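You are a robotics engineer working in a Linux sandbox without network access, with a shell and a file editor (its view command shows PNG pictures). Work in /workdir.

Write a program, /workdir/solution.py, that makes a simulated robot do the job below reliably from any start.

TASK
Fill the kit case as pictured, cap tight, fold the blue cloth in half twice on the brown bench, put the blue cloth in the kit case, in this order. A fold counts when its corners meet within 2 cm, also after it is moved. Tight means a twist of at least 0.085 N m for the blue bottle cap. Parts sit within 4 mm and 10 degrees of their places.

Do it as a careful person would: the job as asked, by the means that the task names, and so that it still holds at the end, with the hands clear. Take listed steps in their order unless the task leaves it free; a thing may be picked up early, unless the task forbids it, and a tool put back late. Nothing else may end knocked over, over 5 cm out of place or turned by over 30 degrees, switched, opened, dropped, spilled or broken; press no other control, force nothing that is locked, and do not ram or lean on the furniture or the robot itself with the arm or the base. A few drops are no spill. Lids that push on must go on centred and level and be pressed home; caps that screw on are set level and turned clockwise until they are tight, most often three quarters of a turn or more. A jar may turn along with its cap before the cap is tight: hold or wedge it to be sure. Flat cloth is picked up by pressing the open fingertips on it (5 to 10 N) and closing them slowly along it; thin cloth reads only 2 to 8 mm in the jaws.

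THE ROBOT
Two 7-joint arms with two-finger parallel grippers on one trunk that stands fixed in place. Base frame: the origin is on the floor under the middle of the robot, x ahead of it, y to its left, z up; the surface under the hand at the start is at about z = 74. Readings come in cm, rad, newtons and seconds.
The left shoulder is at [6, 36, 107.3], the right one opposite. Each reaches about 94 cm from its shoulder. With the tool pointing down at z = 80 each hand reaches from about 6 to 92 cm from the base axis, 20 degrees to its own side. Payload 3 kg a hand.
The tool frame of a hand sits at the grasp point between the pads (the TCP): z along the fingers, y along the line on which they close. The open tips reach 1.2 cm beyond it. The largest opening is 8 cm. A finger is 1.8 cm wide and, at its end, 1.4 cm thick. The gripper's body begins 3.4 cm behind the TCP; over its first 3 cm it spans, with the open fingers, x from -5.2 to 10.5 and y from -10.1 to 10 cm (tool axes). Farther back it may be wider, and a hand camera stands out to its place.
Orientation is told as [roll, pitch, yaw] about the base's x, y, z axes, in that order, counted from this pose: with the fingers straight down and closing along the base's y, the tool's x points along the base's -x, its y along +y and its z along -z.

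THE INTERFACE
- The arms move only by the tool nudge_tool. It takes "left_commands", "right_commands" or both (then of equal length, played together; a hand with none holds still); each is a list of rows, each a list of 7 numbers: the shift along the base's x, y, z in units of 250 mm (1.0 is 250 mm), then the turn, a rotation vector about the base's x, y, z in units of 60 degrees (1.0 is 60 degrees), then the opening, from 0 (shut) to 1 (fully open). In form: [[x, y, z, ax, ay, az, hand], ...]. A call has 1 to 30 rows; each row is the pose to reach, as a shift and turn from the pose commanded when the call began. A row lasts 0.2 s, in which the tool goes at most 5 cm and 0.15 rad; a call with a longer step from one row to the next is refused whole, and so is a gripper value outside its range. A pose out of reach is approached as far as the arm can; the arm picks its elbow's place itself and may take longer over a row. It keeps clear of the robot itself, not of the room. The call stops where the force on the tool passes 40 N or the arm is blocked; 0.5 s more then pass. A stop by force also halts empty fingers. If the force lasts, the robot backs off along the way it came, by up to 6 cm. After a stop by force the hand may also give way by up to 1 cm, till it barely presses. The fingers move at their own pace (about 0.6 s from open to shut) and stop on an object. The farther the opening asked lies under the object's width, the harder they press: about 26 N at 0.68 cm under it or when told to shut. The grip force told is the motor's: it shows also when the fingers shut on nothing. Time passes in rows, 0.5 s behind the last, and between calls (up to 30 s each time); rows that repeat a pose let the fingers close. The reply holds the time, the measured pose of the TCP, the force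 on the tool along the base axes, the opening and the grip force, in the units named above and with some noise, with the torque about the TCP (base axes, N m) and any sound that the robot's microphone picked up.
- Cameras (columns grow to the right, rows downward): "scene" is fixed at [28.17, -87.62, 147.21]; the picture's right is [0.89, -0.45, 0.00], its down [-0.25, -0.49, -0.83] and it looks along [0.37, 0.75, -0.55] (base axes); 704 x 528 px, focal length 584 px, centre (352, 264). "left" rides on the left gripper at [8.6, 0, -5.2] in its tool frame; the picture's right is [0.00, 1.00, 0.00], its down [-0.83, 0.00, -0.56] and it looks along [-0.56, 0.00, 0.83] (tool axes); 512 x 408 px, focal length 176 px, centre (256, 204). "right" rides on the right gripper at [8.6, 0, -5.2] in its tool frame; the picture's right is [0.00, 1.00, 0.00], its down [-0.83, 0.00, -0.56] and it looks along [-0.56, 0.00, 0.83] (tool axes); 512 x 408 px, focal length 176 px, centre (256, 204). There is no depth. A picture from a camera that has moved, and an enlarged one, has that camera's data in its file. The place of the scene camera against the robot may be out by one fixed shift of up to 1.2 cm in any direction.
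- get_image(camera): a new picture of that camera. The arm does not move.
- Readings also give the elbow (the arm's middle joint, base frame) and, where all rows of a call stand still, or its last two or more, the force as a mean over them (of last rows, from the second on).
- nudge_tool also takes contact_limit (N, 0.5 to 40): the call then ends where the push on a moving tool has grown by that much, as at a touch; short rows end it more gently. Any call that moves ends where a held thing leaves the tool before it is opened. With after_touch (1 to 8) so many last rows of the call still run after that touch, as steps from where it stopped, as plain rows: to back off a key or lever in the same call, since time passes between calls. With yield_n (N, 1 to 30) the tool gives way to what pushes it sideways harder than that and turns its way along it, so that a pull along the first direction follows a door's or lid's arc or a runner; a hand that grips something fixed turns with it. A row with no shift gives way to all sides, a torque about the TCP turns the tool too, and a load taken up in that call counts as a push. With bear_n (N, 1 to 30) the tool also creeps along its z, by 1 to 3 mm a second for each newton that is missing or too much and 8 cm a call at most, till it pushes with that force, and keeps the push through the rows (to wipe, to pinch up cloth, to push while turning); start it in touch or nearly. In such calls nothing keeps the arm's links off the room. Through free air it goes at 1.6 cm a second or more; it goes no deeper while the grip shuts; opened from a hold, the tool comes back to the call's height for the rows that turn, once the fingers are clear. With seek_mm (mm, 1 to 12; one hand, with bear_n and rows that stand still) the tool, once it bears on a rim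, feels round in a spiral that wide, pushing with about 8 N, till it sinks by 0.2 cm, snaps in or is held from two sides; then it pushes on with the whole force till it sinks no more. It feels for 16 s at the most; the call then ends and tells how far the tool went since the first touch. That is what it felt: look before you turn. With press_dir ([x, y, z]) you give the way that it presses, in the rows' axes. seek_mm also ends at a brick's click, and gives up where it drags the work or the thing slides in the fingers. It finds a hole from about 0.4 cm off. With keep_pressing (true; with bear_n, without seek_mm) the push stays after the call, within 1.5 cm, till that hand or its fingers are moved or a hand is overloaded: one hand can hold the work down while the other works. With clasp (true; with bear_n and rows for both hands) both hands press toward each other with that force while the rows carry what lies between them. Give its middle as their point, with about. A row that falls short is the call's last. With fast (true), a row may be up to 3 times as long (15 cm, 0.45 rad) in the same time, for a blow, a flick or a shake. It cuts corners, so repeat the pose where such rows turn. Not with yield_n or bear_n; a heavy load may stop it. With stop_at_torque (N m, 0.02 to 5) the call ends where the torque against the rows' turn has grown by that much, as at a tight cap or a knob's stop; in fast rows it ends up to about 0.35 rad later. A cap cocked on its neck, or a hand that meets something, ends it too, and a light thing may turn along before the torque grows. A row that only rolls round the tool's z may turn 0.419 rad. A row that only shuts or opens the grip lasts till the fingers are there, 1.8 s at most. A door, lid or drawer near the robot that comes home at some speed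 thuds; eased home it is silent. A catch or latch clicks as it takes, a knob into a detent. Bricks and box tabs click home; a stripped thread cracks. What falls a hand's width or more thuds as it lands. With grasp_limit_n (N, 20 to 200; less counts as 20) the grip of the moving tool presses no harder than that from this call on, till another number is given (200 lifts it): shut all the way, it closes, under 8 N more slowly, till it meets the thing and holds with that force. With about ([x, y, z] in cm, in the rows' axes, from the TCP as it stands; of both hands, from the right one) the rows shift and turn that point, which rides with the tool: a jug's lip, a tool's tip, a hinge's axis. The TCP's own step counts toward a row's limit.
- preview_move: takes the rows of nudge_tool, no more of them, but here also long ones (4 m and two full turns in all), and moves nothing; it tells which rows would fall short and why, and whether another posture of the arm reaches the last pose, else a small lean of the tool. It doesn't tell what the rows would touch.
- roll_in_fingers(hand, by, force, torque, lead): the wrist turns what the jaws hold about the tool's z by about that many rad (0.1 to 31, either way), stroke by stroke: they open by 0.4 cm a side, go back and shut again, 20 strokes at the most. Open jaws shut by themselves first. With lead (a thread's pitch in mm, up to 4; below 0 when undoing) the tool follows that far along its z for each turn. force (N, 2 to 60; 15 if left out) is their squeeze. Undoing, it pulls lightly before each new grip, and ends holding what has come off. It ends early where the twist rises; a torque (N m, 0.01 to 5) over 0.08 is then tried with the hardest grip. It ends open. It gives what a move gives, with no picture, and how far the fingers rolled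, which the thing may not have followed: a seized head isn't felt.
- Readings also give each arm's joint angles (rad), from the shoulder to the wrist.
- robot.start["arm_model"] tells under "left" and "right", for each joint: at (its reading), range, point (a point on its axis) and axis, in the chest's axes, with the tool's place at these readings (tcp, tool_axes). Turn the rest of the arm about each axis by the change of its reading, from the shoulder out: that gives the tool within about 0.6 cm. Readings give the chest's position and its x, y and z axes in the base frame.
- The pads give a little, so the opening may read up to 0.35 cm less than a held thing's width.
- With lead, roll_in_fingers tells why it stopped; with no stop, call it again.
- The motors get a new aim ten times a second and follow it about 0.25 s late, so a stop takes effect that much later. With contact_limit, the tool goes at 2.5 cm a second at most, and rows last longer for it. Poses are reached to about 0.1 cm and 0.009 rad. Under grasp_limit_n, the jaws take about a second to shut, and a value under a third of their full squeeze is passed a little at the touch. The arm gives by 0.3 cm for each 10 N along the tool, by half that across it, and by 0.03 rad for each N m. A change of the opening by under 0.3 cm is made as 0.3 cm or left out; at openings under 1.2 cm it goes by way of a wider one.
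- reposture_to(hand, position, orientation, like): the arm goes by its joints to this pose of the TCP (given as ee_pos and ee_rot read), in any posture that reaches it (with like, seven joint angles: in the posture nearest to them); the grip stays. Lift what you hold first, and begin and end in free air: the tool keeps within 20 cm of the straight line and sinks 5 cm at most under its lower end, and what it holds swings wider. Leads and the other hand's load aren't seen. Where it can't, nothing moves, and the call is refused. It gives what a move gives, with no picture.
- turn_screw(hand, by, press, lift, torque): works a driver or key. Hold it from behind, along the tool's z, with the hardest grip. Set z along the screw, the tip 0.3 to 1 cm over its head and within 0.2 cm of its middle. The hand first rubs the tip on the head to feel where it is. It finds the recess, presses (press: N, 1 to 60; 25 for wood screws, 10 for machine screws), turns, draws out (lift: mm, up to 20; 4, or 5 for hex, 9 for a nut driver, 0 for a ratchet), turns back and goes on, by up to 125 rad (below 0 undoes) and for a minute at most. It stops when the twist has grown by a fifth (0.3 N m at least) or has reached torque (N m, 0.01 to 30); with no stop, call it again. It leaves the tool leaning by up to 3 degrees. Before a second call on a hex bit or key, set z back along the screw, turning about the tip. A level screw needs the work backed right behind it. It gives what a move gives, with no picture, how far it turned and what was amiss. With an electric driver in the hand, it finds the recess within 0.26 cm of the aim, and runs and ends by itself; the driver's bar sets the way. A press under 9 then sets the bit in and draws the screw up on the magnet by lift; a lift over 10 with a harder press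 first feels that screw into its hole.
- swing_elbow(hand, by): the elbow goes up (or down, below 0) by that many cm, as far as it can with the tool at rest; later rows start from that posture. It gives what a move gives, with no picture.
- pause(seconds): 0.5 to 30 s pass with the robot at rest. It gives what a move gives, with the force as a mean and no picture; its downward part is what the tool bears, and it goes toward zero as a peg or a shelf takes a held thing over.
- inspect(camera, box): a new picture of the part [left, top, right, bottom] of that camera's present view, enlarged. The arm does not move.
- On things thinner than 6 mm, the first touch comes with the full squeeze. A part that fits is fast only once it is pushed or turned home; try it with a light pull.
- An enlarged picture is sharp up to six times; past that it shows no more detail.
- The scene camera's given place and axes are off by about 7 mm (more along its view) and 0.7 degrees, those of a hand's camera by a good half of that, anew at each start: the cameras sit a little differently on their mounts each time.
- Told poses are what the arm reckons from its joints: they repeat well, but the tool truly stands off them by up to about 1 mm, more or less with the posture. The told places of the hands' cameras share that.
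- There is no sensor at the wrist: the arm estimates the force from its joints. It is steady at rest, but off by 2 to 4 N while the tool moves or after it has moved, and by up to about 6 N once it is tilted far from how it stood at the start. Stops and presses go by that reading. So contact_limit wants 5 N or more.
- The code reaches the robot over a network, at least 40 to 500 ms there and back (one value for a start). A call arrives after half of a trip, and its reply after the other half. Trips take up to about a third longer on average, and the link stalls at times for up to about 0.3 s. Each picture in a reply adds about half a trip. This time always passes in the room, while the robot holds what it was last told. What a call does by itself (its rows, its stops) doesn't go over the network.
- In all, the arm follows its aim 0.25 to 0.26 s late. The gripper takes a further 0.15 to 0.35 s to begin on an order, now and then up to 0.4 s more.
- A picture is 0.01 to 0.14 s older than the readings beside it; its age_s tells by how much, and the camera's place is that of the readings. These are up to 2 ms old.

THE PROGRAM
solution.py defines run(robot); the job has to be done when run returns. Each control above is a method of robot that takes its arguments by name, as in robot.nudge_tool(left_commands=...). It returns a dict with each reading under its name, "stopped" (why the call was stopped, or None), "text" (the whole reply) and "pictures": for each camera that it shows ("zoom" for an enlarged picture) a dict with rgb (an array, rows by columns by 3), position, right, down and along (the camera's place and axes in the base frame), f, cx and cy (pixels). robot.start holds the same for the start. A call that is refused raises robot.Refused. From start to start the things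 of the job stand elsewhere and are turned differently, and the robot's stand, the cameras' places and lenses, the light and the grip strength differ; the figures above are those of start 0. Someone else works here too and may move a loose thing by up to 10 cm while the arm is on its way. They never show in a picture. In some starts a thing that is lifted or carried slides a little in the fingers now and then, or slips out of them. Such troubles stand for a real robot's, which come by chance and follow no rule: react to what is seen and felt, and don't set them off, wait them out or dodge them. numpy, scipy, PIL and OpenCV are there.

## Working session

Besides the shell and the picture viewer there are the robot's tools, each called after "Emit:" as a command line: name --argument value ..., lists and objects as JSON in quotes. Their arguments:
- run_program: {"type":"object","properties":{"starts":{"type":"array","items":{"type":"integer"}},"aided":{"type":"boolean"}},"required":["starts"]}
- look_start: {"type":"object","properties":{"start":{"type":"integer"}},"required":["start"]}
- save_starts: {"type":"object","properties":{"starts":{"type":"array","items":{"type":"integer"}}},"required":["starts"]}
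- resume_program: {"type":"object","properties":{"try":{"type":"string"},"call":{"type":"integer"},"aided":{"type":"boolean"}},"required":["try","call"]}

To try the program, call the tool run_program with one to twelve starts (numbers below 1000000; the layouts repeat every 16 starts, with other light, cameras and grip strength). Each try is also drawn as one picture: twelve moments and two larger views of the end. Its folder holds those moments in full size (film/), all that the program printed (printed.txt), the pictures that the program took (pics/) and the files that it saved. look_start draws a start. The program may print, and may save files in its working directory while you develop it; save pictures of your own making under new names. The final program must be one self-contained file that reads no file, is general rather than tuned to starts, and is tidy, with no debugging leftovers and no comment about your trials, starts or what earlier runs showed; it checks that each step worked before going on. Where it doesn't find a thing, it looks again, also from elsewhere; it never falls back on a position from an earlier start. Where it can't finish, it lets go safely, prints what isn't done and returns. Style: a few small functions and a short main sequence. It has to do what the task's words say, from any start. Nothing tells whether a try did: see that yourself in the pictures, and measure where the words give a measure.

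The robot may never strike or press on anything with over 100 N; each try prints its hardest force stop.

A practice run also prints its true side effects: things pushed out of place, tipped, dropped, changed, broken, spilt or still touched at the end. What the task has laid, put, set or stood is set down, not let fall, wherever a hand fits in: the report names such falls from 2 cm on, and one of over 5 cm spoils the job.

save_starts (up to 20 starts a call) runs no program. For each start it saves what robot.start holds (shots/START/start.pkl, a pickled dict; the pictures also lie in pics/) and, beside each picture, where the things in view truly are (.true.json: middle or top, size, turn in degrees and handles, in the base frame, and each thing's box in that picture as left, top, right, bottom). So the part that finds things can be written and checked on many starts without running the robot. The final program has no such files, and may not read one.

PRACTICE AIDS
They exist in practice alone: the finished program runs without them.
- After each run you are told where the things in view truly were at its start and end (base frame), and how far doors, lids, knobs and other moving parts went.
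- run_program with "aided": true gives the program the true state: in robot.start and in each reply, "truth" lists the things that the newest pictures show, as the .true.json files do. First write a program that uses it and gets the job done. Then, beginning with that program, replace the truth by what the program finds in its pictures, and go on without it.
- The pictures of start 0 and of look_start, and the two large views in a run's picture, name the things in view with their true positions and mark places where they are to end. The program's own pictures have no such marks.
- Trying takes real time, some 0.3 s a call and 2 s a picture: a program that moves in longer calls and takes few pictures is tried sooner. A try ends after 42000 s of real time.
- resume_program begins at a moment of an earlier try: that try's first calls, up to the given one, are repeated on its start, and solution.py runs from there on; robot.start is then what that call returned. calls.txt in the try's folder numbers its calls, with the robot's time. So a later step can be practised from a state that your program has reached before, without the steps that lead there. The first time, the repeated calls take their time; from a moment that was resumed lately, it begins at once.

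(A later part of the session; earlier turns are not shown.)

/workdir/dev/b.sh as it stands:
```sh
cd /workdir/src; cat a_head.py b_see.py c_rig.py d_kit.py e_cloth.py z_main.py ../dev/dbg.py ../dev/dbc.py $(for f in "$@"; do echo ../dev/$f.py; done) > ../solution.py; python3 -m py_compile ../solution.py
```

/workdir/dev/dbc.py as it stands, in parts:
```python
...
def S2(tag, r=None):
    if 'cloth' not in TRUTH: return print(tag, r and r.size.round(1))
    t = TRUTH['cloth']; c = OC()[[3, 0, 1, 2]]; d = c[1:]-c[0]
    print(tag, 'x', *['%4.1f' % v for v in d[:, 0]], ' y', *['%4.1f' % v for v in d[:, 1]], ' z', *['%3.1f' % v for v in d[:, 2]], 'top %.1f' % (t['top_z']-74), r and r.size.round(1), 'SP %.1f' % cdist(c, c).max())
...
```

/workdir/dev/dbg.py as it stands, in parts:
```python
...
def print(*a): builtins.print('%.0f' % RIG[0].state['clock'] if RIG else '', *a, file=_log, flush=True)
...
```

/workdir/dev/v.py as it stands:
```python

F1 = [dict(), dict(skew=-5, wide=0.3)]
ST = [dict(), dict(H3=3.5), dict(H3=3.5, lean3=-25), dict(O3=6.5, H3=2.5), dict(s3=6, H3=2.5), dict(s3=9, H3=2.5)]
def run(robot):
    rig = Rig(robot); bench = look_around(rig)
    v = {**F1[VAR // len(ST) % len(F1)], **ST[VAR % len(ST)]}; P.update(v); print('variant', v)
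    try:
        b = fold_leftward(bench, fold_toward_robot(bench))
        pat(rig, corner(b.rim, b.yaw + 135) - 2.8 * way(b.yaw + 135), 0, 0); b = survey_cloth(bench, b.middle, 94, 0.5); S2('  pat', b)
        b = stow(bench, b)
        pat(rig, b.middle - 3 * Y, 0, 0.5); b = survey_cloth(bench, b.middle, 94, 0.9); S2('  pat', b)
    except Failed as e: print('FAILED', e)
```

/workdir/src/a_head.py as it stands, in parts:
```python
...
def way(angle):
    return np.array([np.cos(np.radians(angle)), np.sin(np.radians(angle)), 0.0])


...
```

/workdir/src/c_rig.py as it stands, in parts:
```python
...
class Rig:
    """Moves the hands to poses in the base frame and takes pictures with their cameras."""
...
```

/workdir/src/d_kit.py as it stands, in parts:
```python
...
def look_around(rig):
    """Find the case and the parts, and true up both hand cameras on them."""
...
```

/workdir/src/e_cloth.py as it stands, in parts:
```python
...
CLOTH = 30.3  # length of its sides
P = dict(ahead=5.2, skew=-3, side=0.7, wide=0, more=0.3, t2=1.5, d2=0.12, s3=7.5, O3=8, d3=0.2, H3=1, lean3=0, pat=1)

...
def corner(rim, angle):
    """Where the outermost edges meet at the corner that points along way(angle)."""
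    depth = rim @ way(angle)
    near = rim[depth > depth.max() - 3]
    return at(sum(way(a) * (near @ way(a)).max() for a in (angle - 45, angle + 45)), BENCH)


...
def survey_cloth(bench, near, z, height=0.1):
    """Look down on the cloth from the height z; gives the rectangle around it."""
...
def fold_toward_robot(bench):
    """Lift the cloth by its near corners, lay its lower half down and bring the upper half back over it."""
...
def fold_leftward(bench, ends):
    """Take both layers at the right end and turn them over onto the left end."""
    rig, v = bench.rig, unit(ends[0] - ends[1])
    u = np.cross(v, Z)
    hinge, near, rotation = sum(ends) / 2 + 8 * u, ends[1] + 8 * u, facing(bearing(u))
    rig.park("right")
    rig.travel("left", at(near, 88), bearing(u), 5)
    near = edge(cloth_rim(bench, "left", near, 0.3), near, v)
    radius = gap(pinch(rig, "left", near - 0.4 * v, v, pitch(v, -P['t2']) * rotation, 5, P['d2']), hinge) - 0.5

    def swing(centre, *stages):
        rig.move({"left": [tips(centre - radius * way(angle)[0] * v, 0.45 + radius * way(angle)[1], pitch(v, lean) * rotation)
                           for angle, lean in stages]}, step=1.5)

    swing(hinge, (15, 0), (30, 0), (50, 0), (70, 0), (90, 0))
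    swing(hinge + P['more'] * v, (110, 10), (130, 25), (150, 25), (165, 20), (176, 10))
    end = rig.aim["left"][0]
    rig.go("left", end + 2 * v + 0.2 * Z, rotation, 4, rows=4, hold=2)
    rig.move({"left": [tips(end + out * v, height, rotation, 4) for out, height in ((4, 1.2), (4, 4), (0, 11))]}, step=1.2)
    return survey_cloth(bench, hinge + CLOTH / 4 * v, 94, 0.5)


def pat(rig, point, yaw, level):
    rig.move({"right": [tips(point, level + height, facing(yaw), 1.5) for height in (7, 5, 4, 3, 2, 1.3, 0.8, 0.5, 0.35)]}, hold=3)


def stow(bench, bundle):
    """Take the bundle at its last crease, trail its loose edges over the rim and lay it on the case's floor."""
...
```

View /workdir/tmp/a.png

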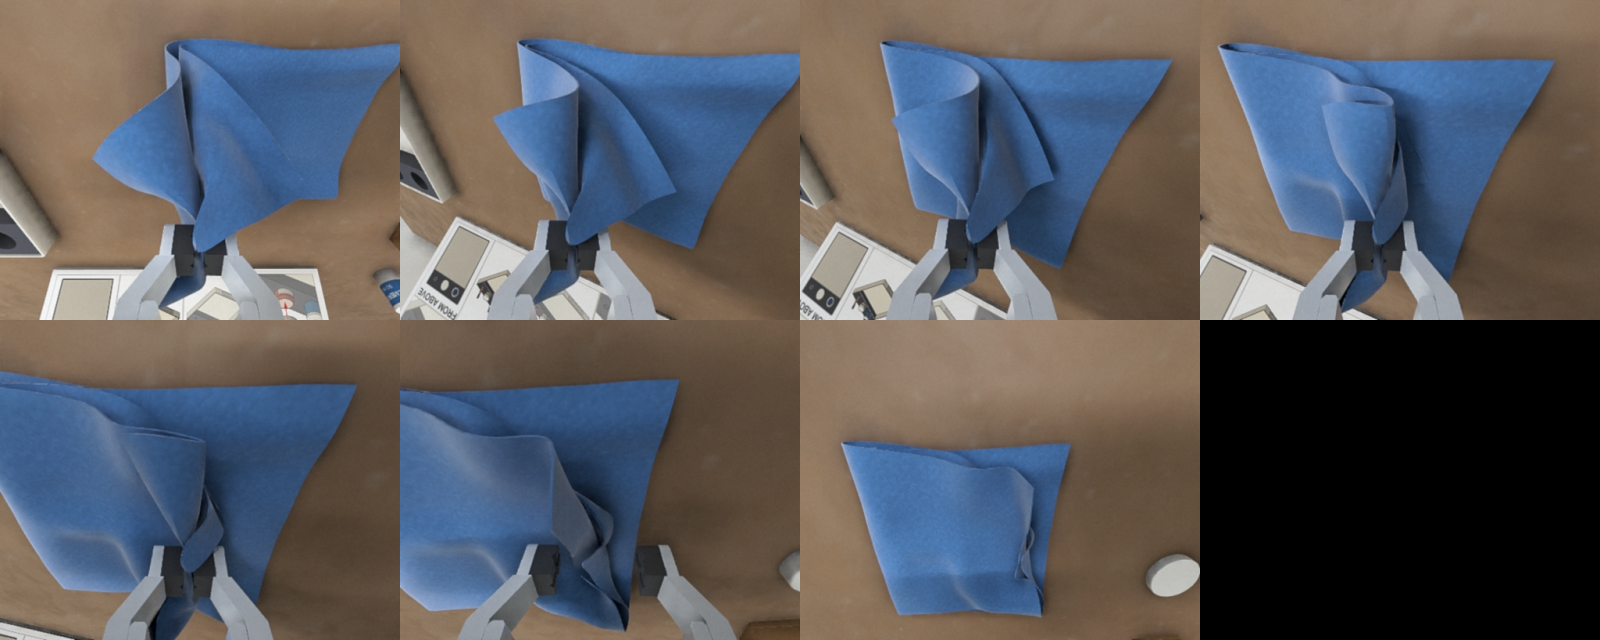

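```bash
cd /workdir && cat dev/sub.py dev/l.sh dev/last.py && python3 - <<'E'
import re
p='/workdir/src/e_cloth.py'; s=open(p).read()
s=s.replace("P = dict(ahead=5.2, skew=-3, side=0.7, wide=0, more=0.3,","P = dict(s2=6.5, ahead=4.9, skew=-3, side=0.9, wide=0, more=0.7,")
s=s.replace("sum(ends) / 2 + 8 * u, ends[1] + 8 * u","sum(ends) / 2 + P['s2'] * u, ends[1] + P['s2'] * u")
open(p,'w').write(s)
open('/workdir/dev/v.py','w').write('''
VS = [dict(s2=6.5), dict(s2=5.5)]
def run(robot):
    rig = Rig(robot); bench = look_around(rig)
    v = VS[VAR % len(VS)]; P.update(v); print('variant', v)
    try:
        b = fold_leftward(bench, fold_toward_robot(bench))
        pat(rig, corner(b.rim, b.yaw + 135) - 2.8 * way(b.yaw + 135), 0, 0); b = survey_cloth(bench, b.middle, 94, 0.5); S2('  pat', b)
        b = stow(bench, b)
    except Failed as e: print('FAILED', e)
''')
E
sh dev/b.sh v
```

```text
def sub(f, a, b):
    f='/workdir/'+f; s=open(f).read(); assert s.count(a)==1, (f, a, s.count(a)); open(f,'w').write(s.replace(a,b))
def between(f, a, b, new):
    f='/workdir/'+f; s=open(f).read(); i=s.index(a); j=s.index(b,i) if b else len(s); open(f,'w').write(s[:i]+new+s[j:])
cd /workdir; for d in $(ls -d runs/$1_* | sort -t t -k3 -n); do echo "== ${d##*start} $(grep variant $d/log.txt | cut -d' ' -f3-) $(grep '  shut' $d/log.txt | awk '{printf "%s ", $NF}')"; grep -E "${2:-.}" $d/log.txt | grep -vE 'variant|  shut|search #' | cut -d' ' -f2- | cut -c1-${3:-130}; done
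import cv2,glob,numpy as np,sys
run,a,b,W=sys.argv[1],int(sys.argv[2]),int(sys.argv[3]),0
rows=[]
for s in sys.argv[4:]:
    fs=sorted(glob.glob(f'/workdir/runs/{run}_start{s}/pics/*.png'),key=lambda f:int(f.split('/')[-1].split('_')[0]))[a:b or None]
    W=min(512,1800//len(fs))
    ims=[cv2.resize(cv2.imread(f),(W,W*4//5),interpolation=cv2.INTER_AREA) for f in fs]; cv2.putText(ims[0],s,(3,16),0,.6,(0,255,255),2)
    rows.append(np.hstack(ims))
cv2.imwrite('/workdir/tmp/a.png',np.vstack(rows))
```

Emit:
run_program --starts '[126,110,1,17,2,18,5,21,10,26,15,31]' --aided true

```text
start 126: the program ran to its end; ended at 214 s after 89 calls; force stops 0; side effects: none; picture: runs/050_start126/film.png
truly, at the start (base frame, cm): silver dip bottle middle [62.7, 29.0, 77.6], turned -15.0 degrees; red polish pot middle [58.5, 36.8, 76.1], turned 177.0 degrees; round brush middle [51.0, 27.1, 79.2], turned 98.0 degrees; blue bottle cap middle [31.4, 29.9, 74.8], turned -59.0 degrees; white pot lid middle [40.1, 24.7, 74.5], turned -43.0 degrees; blue cloth middle [43.3, 0.8, 74.0], its own corners [[28.4, 17.2, 74.1], [27.0, -13.0, 74.1], [57.3, -15.0, 74.1], [58.7, 15.3, 74.1]], 100% lying open; brown bench top [54.0, -2.0, 74.0], turned -90.0 degrees; kit case top [36.0, -32.0, 74.4], turned -90.0 degrees; brush block middle [51.0, 27.1, 75.2], turned -82.0 degrees; care kit leaflet middle [70.1, -4.0, 87.3], turned -90.0 degrees; kit case middle [39.0, -32.0, 75.5], turned -90.0 degrees
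truly, at the end (base frame, cm): silver dip bottle middle [62.7, 29.0, 77.6], turned -15.0 degrees; red polish pot middle [58.5, 36.8, 76.1], turned 177.0 degrees; round brush middle [51.0, 27.1, 79.2], turned 98.0 degrees; blue bottle cap middle [31.4, 29.9, 74.8], turned -59.0 degrees; white pot lid middle [40.1, 24.7, 74.5], turned -43.0 degrees; blue cloth middle [37.4, -28.5, 75.4], its own corners [[31.7, -21.4, 78.1], [33.9, -22.3, 78.9], [29.2, -29.8, 74.7], [30.7, -21.3, 78.1]], 25% lying open; brown bench top [54.0, -2.0, 74.0], turned -90.0 degrees; kit case top [36.0, -32.0, 74.4], turned -90.0 degrees; kit case middle [39.0, -32.0, 75.5], turned -90.0 degrees; care kit leaflet middle [70.1, -4.0, 87.3], turned -90.0 degrees; brush block middle [51.0, 27.1, 75.2], turned -82.0 degrees

start 110: the program ran to its end; ended at 186 s after 92 calls; force stops 0; side effects: none; picture: runs/050_start110/film.png
truly, at the start (base frame, cm): silver dip bottle middle [62.8, 29.0, 77.6], turned -15.0 degrees; red polish pot middle [58.5, 36.8, 76.1], turned 176.0 degrees; round brush middle [51.1, 27.1, 79.2], turned 98.0 degrees; blue bottle cap middle [31.4, 29.9, 74.8], turned -59.0 degrees; white pot lid middle [40.1, 24.7, 74.5], turned -43.0 degrees; blue cloth middle [43.3, 0.8, 74.0], its own corners [[28.4, 17.2, 74.1], [27.0, -13.0, 74.1], [57.3, -15.0, 74.1], [58.7, 15.2, 74.1]], 100% lying open; brown bench top [54.0, -2.0, 74.0], turned -90.0 degrees; kit case top [36.0, -32.0, 74.4], turned -90.0 degrees; care kit leaflet middle [70.1, -4.0, 87.3], turned -90.0 degrees; brush block middle [51.1, 27.1, 75.2], turned -82.0 degrees; kit case middle [39.0, -32.0, 75.5], turned -90.0 degrees
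truly, at the end (base frame, cm): silver dip bottle middle [62.8, 29.0, 77.6], turned -15.0 degrees; red polish pot middle [58.5, 36.8, 76.1], turned 176.0 degrees; round brush middle [51.1, 27.1, 79.2], turned 98.0 degrees; blue bottle cap middle [31.4, 29.9, 74.8], turned -59.0 degrees; white pot lid middle [40.1, 24.7, 74.5], turned -43.0 degrees; blue cloth middle [35.7, -30.1, 75.5], its own corners [[28.6, -23.9, 74.6], [28.7, -24.0, 75.1], [29.2, -23.8, 75.0], [28.4, -23.9, 74.5]], 21% lying open; brown bench top [54.0, -2.0, 74.0], turned -90.0 degrees; kit case top [36.0, -32.0, 74.4], turned -90.0 degrees; kit case middle [39.0, -32.0, 75.5], turned -90.0 degrees; care kit leaflet middle [70.1, -4.0, 87.3], turned -90.0 degrees; brush block middle [51.1, 27.1, 75.2], turned -82.0 degrees

start 1: the program ran to its end; ended at 219 s after 96 calls; force stops 0; side effects: none; picture: runs/050_start1/film.png
truly, at the start (base frame, cm): silver dip bottle middle [55.4, 30.1, 77.6], turned 78.0 degrees; red polish pot middle [65.5, 22.0, 76.1], turned 85.0 degrees; round brush middle [71.9, 18.4, 79.2], turned 70.0 degrees; blue bottle cap middle [52.2, 22.5, 74.8], turned 43.0 degrees; white pot lid middle [76.3, 31.2, 74.5], turned -166.0 degrees; blue cloth middle [60.6, -1.2, 74.0], its own corners [[44.3, 13.9, 74.1], [45.5, -16.3, 74.1], [75.9, -15.7, 74.1], [74.7, 14.5, 74.1]], 100% lying open; brown bench top [79.0, -2.0, 74.0], turned -90.0 degrees; kit case top [61.0, -32.0, 74.4], turned -90.0 degrees; kit case middle [64.0, -32.0, 75.5], turned -90.0 degrees; brush block middle [71.9, 18.4, 75.2], turned -110.0 degrees
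truly, at the end (base frame, cm): silver dip bottle middle [55.4, 30.1, 77.6], turned 78.0 degrees; red polish pot middle [65.5, 22.0, 76.1], turned 85.0 degrees; round brush middle [71.9, 18.4, 79.2], turned 70.0 degrees; blue bottle cap middle [52.2, 22.5, 74.8], turned 43.0 degrees; white pot lid middle [76.3, 31.2, 74.5], turned -166.0 degrees; blue cloth middle [60.8, -30.7, 75.4], its own corners [[53.9, -24.9, 74.7], [53.0, -25.4, 75.1], [53.2, -24.8, 75.3], [53.3, -25.0, 74.5]], 21% lying open; brown bench top [79.0, -2.0, 74.0], turned -90.0 degrees; kit case top [61.0, -32.0, 74.4], turned -90.0 degrees; kit case middle [64.0, -32.0, 75.5], turned -90.0 degrees

start 17: the program ran to its end; ended at 106 s after 57 calls; force stops 0; side effects: silver cloth is still touched; picture: runs/050_start17/film.png
truly, at the start (base frame, cm): silver dip bottle middle [55.4, 30.1, 77.6], turned 78.0 degrees; red polish pot middle [65.5, 22.0, 76.1], turned 85.0 degrees; round brush middle [71.9, 18.4, 79.2], turned 70.0 degrees; blue bottle cap middle [52.2, 22.5, 74.8], turned 43.0 degrees; white pot lid middle [76.3, 31.2, 74.5], turned -166.0 degrees; blue cloth middle [60.6, -1.2, 74.0], its own corners [[44.3, 13.9, 74.1], [45.5, -16.3, 74.1], [75.9, -15.7, 74.1], [74.7, 14.5, 74.1]], 100% lying open; brown bench top [79.0, -2.0, 74.0], turned -90.0 degrees; kit case top [61.0, -32.0, 74.4], turned -90.0 degrees; kit case middle [64.0, -32.0, 75.5], turned -90.0 degrees; brush block middle [71.9, 18.4, 75.2], turned -110.0 degrees; care kit leaflet middle [99.2, -2.7, 87.3], turned -89.0 degrees
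truly, at the end (base frame, cm): silver dip bottle middle [55.4, 30.1, 77.6], turned 78.0 degrees; red polish pot middle [65.5, 22.0, 76.1], turned 85.0 degrees; round brush middle [71.9, 18.4, 79.2], turned 70.0 degrees; blue bottle cap middle [52.2, 22.5, 74.8], turned 43.0 degrees; white pot lid middle [76.3, 31.2, 74.5], turned -166.0 degrees; blue cloth middle [60.8, -1.5, 74.1], its own corners [[45.3, 12.7, 74.1], [49.1, -16.3, 74.5], [75.9, -15.9, 74.1], [74.4, 14.4, 74.1]], 98% lying open; brown bench top [79.0, -2.0, 74.0], turned -90.0 degrees; kit case top [61.0, -32.0, 74.4], turned -90.0 degrees; brush block middle [71.9, 18.4, 75.2], turned -110.0 degrees; kit case middle [64.0, -32.0, 75.5], turned -90.0 degrees

start 2: the program ran to its end; ended at 197 s after 89 calls; force stops 0; side effects: none; picture: runs/050_start2/film.png
truly, at the start (base frame, cm): silver dip bottle middle [42.5, 35.9, 77.6], turned 15.0 degrees; red polish pot middle [39.1, 20.5, 76.1], turned -105.0 degrees; round brush middle [58.3, 29.7, 79.2], turned 72.0 degrees; blue bottle cap middle [45.2, 17.8, 74.8], turned 147.0 degrees; white pot lid middle [51.2, 25.2, 74.5], turned -174.0 degrees; blue cloth middle [47.2, -3.1, 74.0], its own corners [[30.1, 11.1, 74.1], [33.0, -19.0, 74.1], [63.3, -16.7, 74.1], [60.4, 13.4, 74.1]], 100% lying open; brown bench top [59.0, -2.0, 74.0], turned -90.0 degrees; kit case top [41.0, -32.0, 74.4], turned -90.0 degrees; brush block middle [58.3, 29.7, 75.2], turned -108.0 degrees; care kit leaflet middle [77.1, 8.0, 87.3], turned -101.0 degrees; kit case middle [44.0, -32.0, 75.5], turned -90.0 degrees
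truly, at the end (base frame, cm): silver dip bottle middle [42.5, 35.9, 77.6], turned 15.0 degrees; red polish pot middle [39.1, 20.5, 76.1], turned -105.0 degrees; round brush middle [58.3, 29.7, 79.2], turned 72.0 degrees; blue bottle cap middle [45.2, 17.8, 74.8], turned 147.0 degrees; white pot lid middle [51.2, 25.2, 74.5], turned -174.0 degrees; blue cloth middle [41.2, -30.3, 75.2], its own corners [[33.7, -23.2, 74.5], [34.3, -23.1, 75.4], [34.6, -24.4, 75.3], [34.7, -23.3, 74.5]], 24% lying open; brown bench top [59.0, -2.0, 74.0], turned -90.0 degrees; kit case top [41.0, -32.0, 74.4], turned -90.0 degrees; kit case middle [44.0, -32.0, 75.5], turned -90.0 degrees; brush block middle [58.3, 29.7, 75.2], turned -108.0 degrees

start 18: the program ran to its end; ended at 190 s after 89 calls; force stops 0; side effects: none; picture: runs/050_start18/film.png
truly, at the start (base frame, cm): silver dip bottle middle [42.5, 35.9, 77.6], turned 15.0 degrees; red polish pot middle [39.1, 20.5, 76.1], turned -105.0 degrees; round brush middle [58.3, 29.7, 79.2], turned 72.0 degrees; blue bottle cap middle [45.2, 17.8, 74.8], turned 147.0 degrees; white pot lid middle [51.2, 25.2, 74.5], turned -174.0 degrees; blue cloth middle [47.2, -3.1, 74.0], its own corners [[30.1, 11.1, 74.1], [33.0, -19.0, 74.1], [63.3, -16.7, 74.1], [60.4, 13.4, 74.1]], 100% lying open; brown bench top [59.0, -2.0, 74.0], turned -90.0 degrees; kit case top [41.0, -32.0, 74.4], turned -90.0 degrees; brush block middle [58.3, 29.7, 75.2], turned -108.0 degrees; kit case middle [44.0, -32.0, 75.5], turned -90.0 degrees; care kit leaflet middle [77.1, 8.0, 87.3], turned -101.0 degrees
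truly, at the end (base frame, cm): silver dip bottle middle [42.5, 35.9, 77.6], turned 15.0 degrees; red polish pot middle [39.1, 20.5, 76.1], turned -105.0 degrees; round brush middle [58.3, 29.7, 79.2], turned 72.0 degrees; blue bottle cap middle [45.2, 17.8, 74.8], turned 147.0 degrees; white pot lid middle [51.2, 25.2, 74.5], turned -174.0 degrees; blue cloth middle [40.7, -29.6, 75.2], its own corners [[32.9, -21.6, 74.8], [33.3, -23.8, 75.8], [34.4, -24.7, 75.0], [34.2, -21.7, 74.5]], 25% lying open; brown bench top [59.0, -2.0, 74.0], turned -90.0 degrees; kit case top [41.0, -32.0, 74.4], turned -90.0 degrees; kit case middle [44.0, -32.0, 75.5], turned -90.0 degrees; brush block middle [58.3, 29.7, 75.2], turned -108.0 degrees

start 5: the program ran to its end; ended at 188 s after 89 calls; force stops 1, the hardest at 40 N; side effects: none; picture: runs/050_start5/film.png
truly, at the start (base frame, cm): silver dip bottle middle [51.9, 21.5, 77.6], turned 180.0 degrees; red polish pot middle [71.7, 29.1, 76.1], turned -112.0 degrees; round brush middle [54.9, 28.1, 79.2], turned 83.0 degrees; blue bottle cap middle [68.2, 19.9, 74.8], turned -161.0 degrees; white pot lid middle [49.5, 36.3, 74.5], turned -71.0 degrees; blue cloth middle [60.0, -1.9, 74.0], its own corners [[43.7, 13.2, 74.1], [45.0, -17.1, 74.1], [75.3, -16.4, 74.1], [74.1, 13.9, 74.1]], 100% lying open; brown bench top [69.0, -2.0, 74.0], turned -90.0 degrees; kit case top [51.0, -32.0, 74.4], turned -90.0 degrees; brush block middle [54.9, 28.1, 75.2], turned -97.0 degrees; kit case middle [54.0, -32.0, 75.5], turned -90.0 degrees; care kit leaflet middle [88.3, 3.4, 87.3], turned -96.0 degrees
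truly, at the end (base frame, cm): silver dip bottle middle [51.9, 21.5, 77.6], turned 180.0 degrees; red polish pot middle [71.7, 29.1, 76.1], turned -112.0 degrees; round brush middle [54.9, 28.1, 79.2], turned 83.0 degrees; blue bottle cap middle [68.2, 19.9, 74.8], turned -161.0 degrees; white pot lid middle [49.5, 36.3, 74.5], turned -71.0 degrees; blue cloth middle [51.0, -30.2, 75.1], its own corners [[44.1, -22.4, 74.8], [44.8, -22.5, 75.6], [44.9, -24.0, 75.2], [44.5, -22.5, 74.6]], 24% lying open; brown bench top [69.0, -2.0, 74.0], turned -90.0 degrees; kit case top [51.0, -32.0, 74.4], turned -90.0 degrees; kit case middle [54.0, -32.0, 75.5], turned -90.0 degrees; brush block middle [54.9, 28.1, 75.2], turned -97.0 degrees

start 21: the program ran to its end; ended at 179 s after 89 calls; force stops 0; side effects: none; picture: runs/050_start21/film.png
truly, at the start (base frame, cm): silver dip bottle middle [51.9, 21.6, 77.6], turned 180.0 degrees; red polish pot middle [71.7, 29.1, 76.1], turned -112.0 degrees; round brush middle [54.9, 28.2, 79.2], turned 83.0 degrees; blue bottle cap middle [68.2, 20.0, 74.8], turned -161.0 degrees; white pot lid middle [49.5, 36.3, 74.5], turned -71.0 degrees; blue cloth middle [60.0, -1.9, 74.0], its own corners [[43.7, 13.2, 74.1], [45.0, -17.1, 74.1], [75.3, -16.3, 74.1], [74.1, 13.9, 74.1]], 100% lying open; brown bench top [69.0, -2.0, 74.0], turned -90.0 degrees; kit case top [51.0, -32.0, 74.4], turned -90.0 degrees; brush block middle [54.9, 28.2, 75.2], turned -97.0 degrees; kit case middle [54.0, -32.0, 75.5], turned -90.0 degrees; care kit leaflet middle [88.3, 3.5, 87.3], turned -96.0 degrees
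truly, at the end (base frame, cm): silver dip bottle middle [51.9, 21.6, 77.6], turned 180.0 degrees; red polish pot middle [71.7, 29.1, 76.1], turned -112.0 degrees; round brush middle [54.9, 28.2, 79.2], turned 83.0 degrees; blue bottle cap middle [68.2, 20.0, 74.8], turned -161.0 degrees; white pot lid middle [49.5, 36.3, 74.5], turned -71.0 degrees; blue cloth middle [50.7, -28.6, 75.5], its own corners [[44.3, -22.2, 74.7], [46.0, -22.0, 75.5], [46.3, -21.9, 75.6], [45.3, -20.7, 79.2]], 21% lying open; brown bench top [69.0, -2.0, 74.0], turned -90.0 degrees; kit case top [51.0, -32.0, 74.4], turned -90.0 degrees; kit case middle [54.0, -32.0, 75.5], turned -90.0 degrees; brush block middle [54.9, 28.2, 75.2], turned -97.0 degrees

start 10: the program ran to its end; ended at 231 s after 95 calls; force stops 0; side effects: none; picture: runs/050_start10/film.png
truly, at the start (base frame, cm): silver dip bottle middle [39.0, 36.8, 77.6], turned -144.0 degrees; red polish pot middle [48.9, 32.5, 76.1], turned -74.0 degrees; round brush middle [51.5, 39.3, 79.2], turned 96.0 degrees; blue bottle cap middle [42.9, 53.5, 74.8], turned 52.0 degrees; white pot lid middle [35.7, 28.7, 74.5], turned -115.0 degrees; blue cloth middle [53.0, 6.7, 74.0], its own corners [[36.9, 22.0, 74.1], [37.7, -8.2, 74.1], [68.1, -8.0, 74.1], [67.3, 22.2, 74.1]], 100% lying open; brown bench top [64.0, 8.0, 74.0], turned -90.0 degrees; kit case top [46.0, -22.0, 74.4], turned -90.0 degrees; brush block middle [51.5, 39.3, 75.2], turned -84.0 degrees; kit case middle [49.0, -22.0, 75.5], turned -90.0 degrees
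truly, at the end (base frame, cm): silver dip bottle middle [39.0, 36.8, 77.6], turned -144.0 degrees; red polish pot middle [48.9, 32.5, 76.1], turned -74.0 degrees; round brush middle [51.5, 39.3, 79.2], turned 96.0 degrees; blue bottle cap middle [42.9, 53.5, 74.8], turned 52.0 degrees; white pot lid middle [35.7, 28.7, 74.5], turned -115.0 degrees; blue cloth middle [46.3, -20.3, 75.3], its own corners [[39.1, -13.1, 74.6], [40.2, -13.0, 75.0], [40.0, -14.1, 75.0], [39.8, -13.2, 74.5]], 22% lying open; brown bench top [64.0, 8.0, 74.0], turned -90.0 degrees; kit case top [46.0, -22.0, 74.4], turned -90.0 degrees; kit case middle [49.0, -22.0, 75.5], turned -90.0 degrees; brush block middle [51.5, 39.3, 75.2], turned -84.0 degrees

start 26: the program ran to its end; ended at 232 s after 95 calls; force stops 0; side effects: none; picture: runs/050_start26/film.png
truly, at the start (base frame, cm): silver dip bottle middle [39.0, 36.7, 77.6], turned -144.0 degrees; red polish pot middle [48.9, 32.5, 76.1], turned -74.0 degrees; round brush middle [51.5, 39.3, 79.2], turned 96.0 degrees; blue bottle cap middle [42.9, 53.5, 74.8], turned 52.0 degrees; white pot lid middle [35.7, 28.6, 74.5], turned -115.0 degrees; blue cloth middle [53.0, 6.7, 74.0], its own corners [[36.9, 22.0, 74.1], [37.7, -8.2, 74.1], [68.1, -8.0, 74.1], [67.3, 22.2, 74.1]], 100% lying open; brown bench top [64.0, 8.0, 74.0], turned -90.0 degrees; kit case top [46.0, -22.0, 74.4], turned -90.0 degrees; care kit leaflet middle [82.1, 19.5, 87.3], turned -103.0 degrees; kit case middle [49.0, -22.0, 75.5], turned -90.0 degrees; brush block middle [51.5, 39.3, 75.2], turned -84.0 degrees
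truly, at the end (base frame, cm): silver dip bottle middle [39.0, 36.7, 77.6], turned -144.0 degrees; red polish pot middle [48.9, 32.5, 76.1], turned -74.0 degrees; round brush middle [51.5, 39.3, 79.2], turned 96.0 degrees; blue bottle cap middle [42.9, 53.5, 74.8], turned 52.0 degrees; white pot lid middle [35.7, 28.6, 74.5], turned -115.0 degrees; blue cloth middle [45.9, -19.1, 75.0], its own corners [[38.0, -11.8, 74.5], [39.1, -11.9, 75.5], [40.0, -12.9, 75.0], [38.8, -11.7, 74.5]], 25% lying open; brown bench top [64.0, 8.0, 74.0], turned -90.0 degrees; kit case top [46.0, -22.0, 74.4], turned -90.0 degrees; kit case middle [49.0, -22.0, 75.5], turned -90.0 degrees; brush block middle [51.5, 39.3, 75.2], turned -84.0 degrees

start 15: the program ran to its end; ended at 198 s after 91 calls; force stops 0; side effects: none; picture: runs/050_start15/film.png
truly, at the start (base frame, cm): silver dip bottle middle [58.3, 35.1, 77.6], turned 6.0 degrees; red polish pot middle [40.8, 33.1, 76.1], turned 111.0 degrees; round brush middle [58.0, 19.9, 79.2], turned 88.0 degrees; blue bottle cap middle [33.4, 16.9, 74.8], turned -130.0 degrees; white pot lid middle [25.6, 20.6, 74.5], turned 136.0 degrees; blue cloth middle [41.8, -2.0, 74.0], its own corners [[24.9, 12.4, 74.1], [27.4, -17.7, 74.1], [57.7, -15.8, 74.1], [55.2, 14.3, 74.1]], 100% lying open; brown bench top [54.0, -2.0, 74.0], turned -90.0 degrees; kit case top [36.0, -32.0, 74.4], turned -90.0 degrees; care kit leaflet middle [73.2, -14.8, 87.3], turned -95.0 degrees; brush block middle [58.0, 19.9, 75.2], turned -92.0 degrees; kit case middle [39.0, -32.0, 75.5], turned -90.0 degrees
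truly, at the end (base frame, cm): silver dip bottle middle [58.3, 35.1, 77.6], turned 6.0 degrees; red polish pot middle [40.8, 33.1, 76.1], turned 111.0 degrees; round brush middle [58.0, 19.9, 79.2], turned 88.0 degrees; blue bottle cap middle [33.5, 17.1, 74.8], turned -130.0 degrees; white pot lid middle [25.6, 20.6, 74.5], turned 136.0 degrees; blue cloth middle [36.2, -28.5, 75.2], its own corners [[29.5, -21.6, 76.8], [29.9, -21.8, 76.9], [30.2, -22.4, 76.3], [30.0, -21.6, 76.5]], 24% lying open; brown bench top [54.0, -2.0, 74.0], turned -90.0 degrees; kit case top [36.0, -32.0, 74.4], turned -90.0 degrees; kit case middle [39.0, -32.0, 75.5], turned -90.0 degrees; care kit leaflet middle [73.2, -14.8, 87.3], turned -95.0 degrees

start 31: the program ran to its end; ended at 177 s after 89 calls; force stops 0; side effects: none; picture: runs/050_start31/film.png
truly, at the start (base frame, cm): silver dip bottle middle [58.3, 35.1, 77.6], turned 6.0 degrees; red polish pot middle [40.8, 33.1, 76.1], turned 111.0 degrees; round brush middle [58.0, 19.9, 79.2], turned 88.0 degrees; blue bottle cap middle [33.4, 16.9, 74.8], turned -130.0 degrees; white pot lid middle [25.6, 20.6, 74.5], turned 136.0 degrees; blue cloth middle [41.8, -2.0, 74.0], its own corners [[24.9, 12.4, 74.1], [27.4, -17.7, 74.1], [57.7, -15.8, 74.1], [55.2, 14.3, 74.1]], 100% lying open; brown bench top [54.0, -2.0, 74.0], turned -90.0 degrees; kit case top [36.0, -32.0, 74.4], turned -90.0 degrees; care kit leaflet middle [73.2, -14.8, 87.3], turned -95.0 degrees; brush block middle [58.0, 19.9, 75.2], turned -92.0 degrees; kit case middle [39.0, -32.0, 75.5], turned -90.0 degrees
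truly, at the end (base frame, cm): silver dip bottle middle [58.3, 35.1, 77.6], turned 6.0 degrees; red polish pot middle [40.8, 33.1, 76.1], turned 111.0 degrees; round brush middle [58.0, 19.9, 79.2], turned 88.0 degrees; blue bottle cap middle [33.4, 16.9, 74.8], turned -130.0 degrees; white pot lid middle [25.6, 20.6, 74.5], turned 136.0 degrees; blue cloth middle [35.8, -30.6, 75.3], its own corners [[28.7, -23.7, 74.6], [29.8, -23.6, 75.5], [29.1, -26.9, 76.2], [29.0, -23.7, 74.5]], 22% lying open; brown bench top [54.0, -2.0, 74.0], turned -90.0 degrees; kit case top [36.0, -32.0, 74.4], turned -90.0 degrees; kit case middle [39.0, -32.0, 75.5], turned -90.0 degrees; care kit leaflet middle [73.2, -14.8, 87.3], turned -95.0 degrees
```

```bash
cd /workdir && sh dev/l.sh 050; python3 - <<'E'
import cv2,glob,numpy as np
rows=[]
S=[126,110,1,2,18,5,21,10,26,15,31]
ims=[]
for s in S:
    fs=sorted(glob.glob(f'/workdir/runs/050_start{s}/pics/*.png'),key=lambda f:int(f.split('/')[-1].split('_')[0]))
    for f in (fs[-4],fs[-1]):
        im=cv2.resize(cv2.imread(f),(300,240),interpolation=cv2.INTER_AREA); cv2.putText(im,str(s),(3,16),0,.6,(0,255,255),2); ims.append(im)
while len(ims)%6: ims.append(ims[0]*0)
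cv2.imwrite('tmp/a.png',np.vstack([np.hstack(ims[i:i+6]) for i in range(0,len(ims),6)]))
E
```

```text
== 1 {'s2': 6.5} 0.19 0.23 0.27 0.42 
f1err [2.  0.8 0.2] [-0.1  1.5  0.1]
fold2 x  2.0  0.5  0.8  y  1.0  0.2  0.4  z 0.1 0.4 2.2 top 3.2 [16.2 15.5] SP 2.5
  pat x  1.7  0.2  0.7  y  1.1  0.1  0.7  z 0.1 0.4 0.8 top 3.2 [16.2 15.4] SP 2.0
case  x  0.6 -0.3 -0.1  y  0.1 -0.4  0.2  z 0.2 0.6 0.8 top 4.3 [16.2 13. ] SP 1.1
== 2 {'s2': 6.5} 0.21 0.21 1.02 0.39 
f1err [-0.3  0.4  0. ] [-0.5  1.   0. ]
fold2 x -0.5 -0.4  0.4  y  0.5  0.4  0.2  z 0.1 1.0 1.2 top 3.9 [15.6 15.5] SP 1.5
  pat x -0.5 -0.5  0.3  y  0.5  0.5  0.4  z 0.0 0.9 0.6 top 3.8 [15.6 15.5] SP 1.1
case  x -1.0 -0.4 -0.1  y  0.1  0.2 -1.1  z 0.0 0.9 0.8 top 4.4 [15.1 15.2] SP 1.7
== 5 {'s2': 6.5} 0.24 0.22 0.38 0.53 
f1err [0.2 0.4 0.2] [0.  1.  0.1]
STOP #68 stopped in row 13 (left hand): the force on the tool passed its limit at 40 N (the readings are from after the stop); the
fold2 x  0.0  0.0  0.2  y  0.8  0.7  0.1  z 0.1 0.9 0.9 top 2.4 [15.8 16.2] SP 1.1
  pat x  0.0 -0.1  0.2  y  0.8  0.7  0.1  z 0.1 0.8 0.8 top 2.3 [15.9 16.2] SP 1.1
case  x -0.4  0.3  0.4  y  0.1  0.0 -1.5  z 0.2 1.0 0.6 top 4.0 [15.2 15.4] SP 1.8
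== 10 {'s2': 6.5} 0.22 0.21 0.26 0.35 
f1err [0.3 0.4 0.2] [-0.3  1.2  0.1]
fold2 x  0.2  2.5  1.1  y  0.6  0.5 -0.1  z 0.0 0.1 2.3 top 3.2 [15.7 15.4] SP 2.7
  pat x  0.2  2.0  1.0  y  0.6  0.5  0.0  z 0.0 0.2 0.3 top 3.1 [15.7 15.5] SP 2.1
case  x -0.7  0.4  0.2  y  0.1  0.2 -0.9  z 0.1 0.5 0.5 top 4.7 [15.3 14.5] SP 1.4
== 15 {'s2': 6.5} 0.22 0.2 0.26 0.32 
f1err [0.6 0.6 0. ] [-0.3  1.2  0. ]
fold2 x  0.4  0.4  0.7  y  0.8  0.4  0.1  z 0.0 0.9 0.8 top 4.0 [15.7 15.5] SP 1.1
  pat x  0.4  0.3  0.7  y  0.8  0.4  0.1  z 0.0 0.8 0.7 top 4.0 [15.6 15.5] SP 1.0
case  x -0.5 -0.1  0.2  y  0.0 -0.2 -0.8  z 0.3 0.4 -0.2 top 4.2 [15.2 15.4] SP 1.2
== 17 {'s2': 5.5} 0.23 0.05 
FAILED the cloth is not in the fingers
== 18 {'s2': 5.5} 0.24 0.22 0.26 0.36 
f1err [0.4 0.8 0.9] [-1.   1.7  0. ]
fold2 x  0.5  0.5  1.5  y  1.3  0.3  0.1  z 0.4 1.8 1.5 top 3.5 [15.7 15.9] SP 2.1
  pat x  0.4  0.2  1.4  y  1.2  0.4  0.2  z 0.2 1.2 0.8 top 3.5 [15.6 15.8] SP 1.6
case  x -1.3 -0.9  0.2  y  0.1 -2.1 -3.0  z 0.3 1.3 0.5 top 4.3 [15.1 15.9] SP 3.4
== 21 {'s2': 5.5} 0.21 0.23 0.27 0.42 
f1err [0.3 0.4 0.1] [-0.3  1.3  0. ]
fold2 x  0.2  0.1  0.9  y  0.6  0.7  0.4  z 0.0 0.9 1.4 top 3.5 [15.9 15.5] SP 1.7
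  pat x  0.2  0.1  1.1  y  0.6  0.7  0.5  z 0.0 0.8 0.4 top 3.5 [15.7 15.4] SP 1.3
case  x -1.0  0.7  1.0  y -1.5 -1.3 -1.2  z -4.5 -3.7 -3.6 top 5.5 [15.1 16.1] SP 4.8
== 26 {'s2': 5.5} 0.22 0.23 0.27 0.38 
f1err [-0.2  0.5  0. ] [-0.8  1.2  0.1]
fold2 x -0.4  0.3  1.5  y  0.6  0.6  0.3  z 0.0 1.1 0.8 top 3.4 [15.8 15.5] SP 2.1
  pat x -0.4  0.2  1.5  y  0.6  0.6  0.4  z 0.1 0.9 0.6 top 3.4 [15.6 15.5] SP 2.0
case  x -0.8  0.3  1.2  y -0.1 -0.2 -1.2  z 0.0 1.0 0.5 top 3.5 [15.5 15.2] SP 2.3
== 31 {'s2': 5.5} 0.23 0.23 0.27 0.68 
f1err [0.8 0.4 0.1] [-0.1  1.1  0.2]
fold2 x  0.5  0.4  1.5  y  0.6  0.2 -2.8  z 0.0 1.2 3.0 top 3.4 [16.1 15.4] SP 4.6
  pat x  0.5  0.3  1.2  y  0.5  0.2 -2.8  z 0.0 1.0 1.1 top 3.4 [15.9 15.3] SP 3.5
case  x -0.3  0.8  0.1  y  0.0  0.1 -3.2  z 0.1 1.0 1.7 top 4.3 [15.3 14.9] SP 3.6
== 110 {'s2': 6.5} 0.22 0.22 0.28 0.43 
f1err [1.  0.5 0.1] [-0.1  1.5  0. ]
fold2 x  0.7  0.6  1.2  y  0.7  0.4  0.7  z 0.1 1.0 1.3 top 3.1 [16.1 15.5] SP 1.9
  pat x  0.6  0.4  1.1  y  0.7  0.4  0.8  z 0.1 0.8 0.6 top 3.1 [16.1 15.4] SP 1.5
case  x  0.2  0.3  0.8  y  0.0 -0.1  0.1  z 0.1 0.6 0.5 top 5.2 [15.4 14.2] SP 0.9
== 126 {'s2': 5.5} 0.21 0.24 1.16 0.29 
f1err [1.5 0.7 0.1] [0.2 1.4 0.1]
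fold2 x  1.2  1.1 -5.6  y  0.8 -0.1 -19.3  z 0.0 1.5 0.0 top 2.9 [20.  23.8] SP 21.2
  pat x  1.2  1.0 -5.6  y  0.8 -0.1 -19.3  z 0.0 1.2 0.0 top 2.9 [20.3 23.6] SP 21.2
case  x  1.0  3.2 -1.5  y -0.1 -1.0 -8.5  z 0.0 0.8 -3.4 top 4.9 [18.7 16.6] SP 9.8
```

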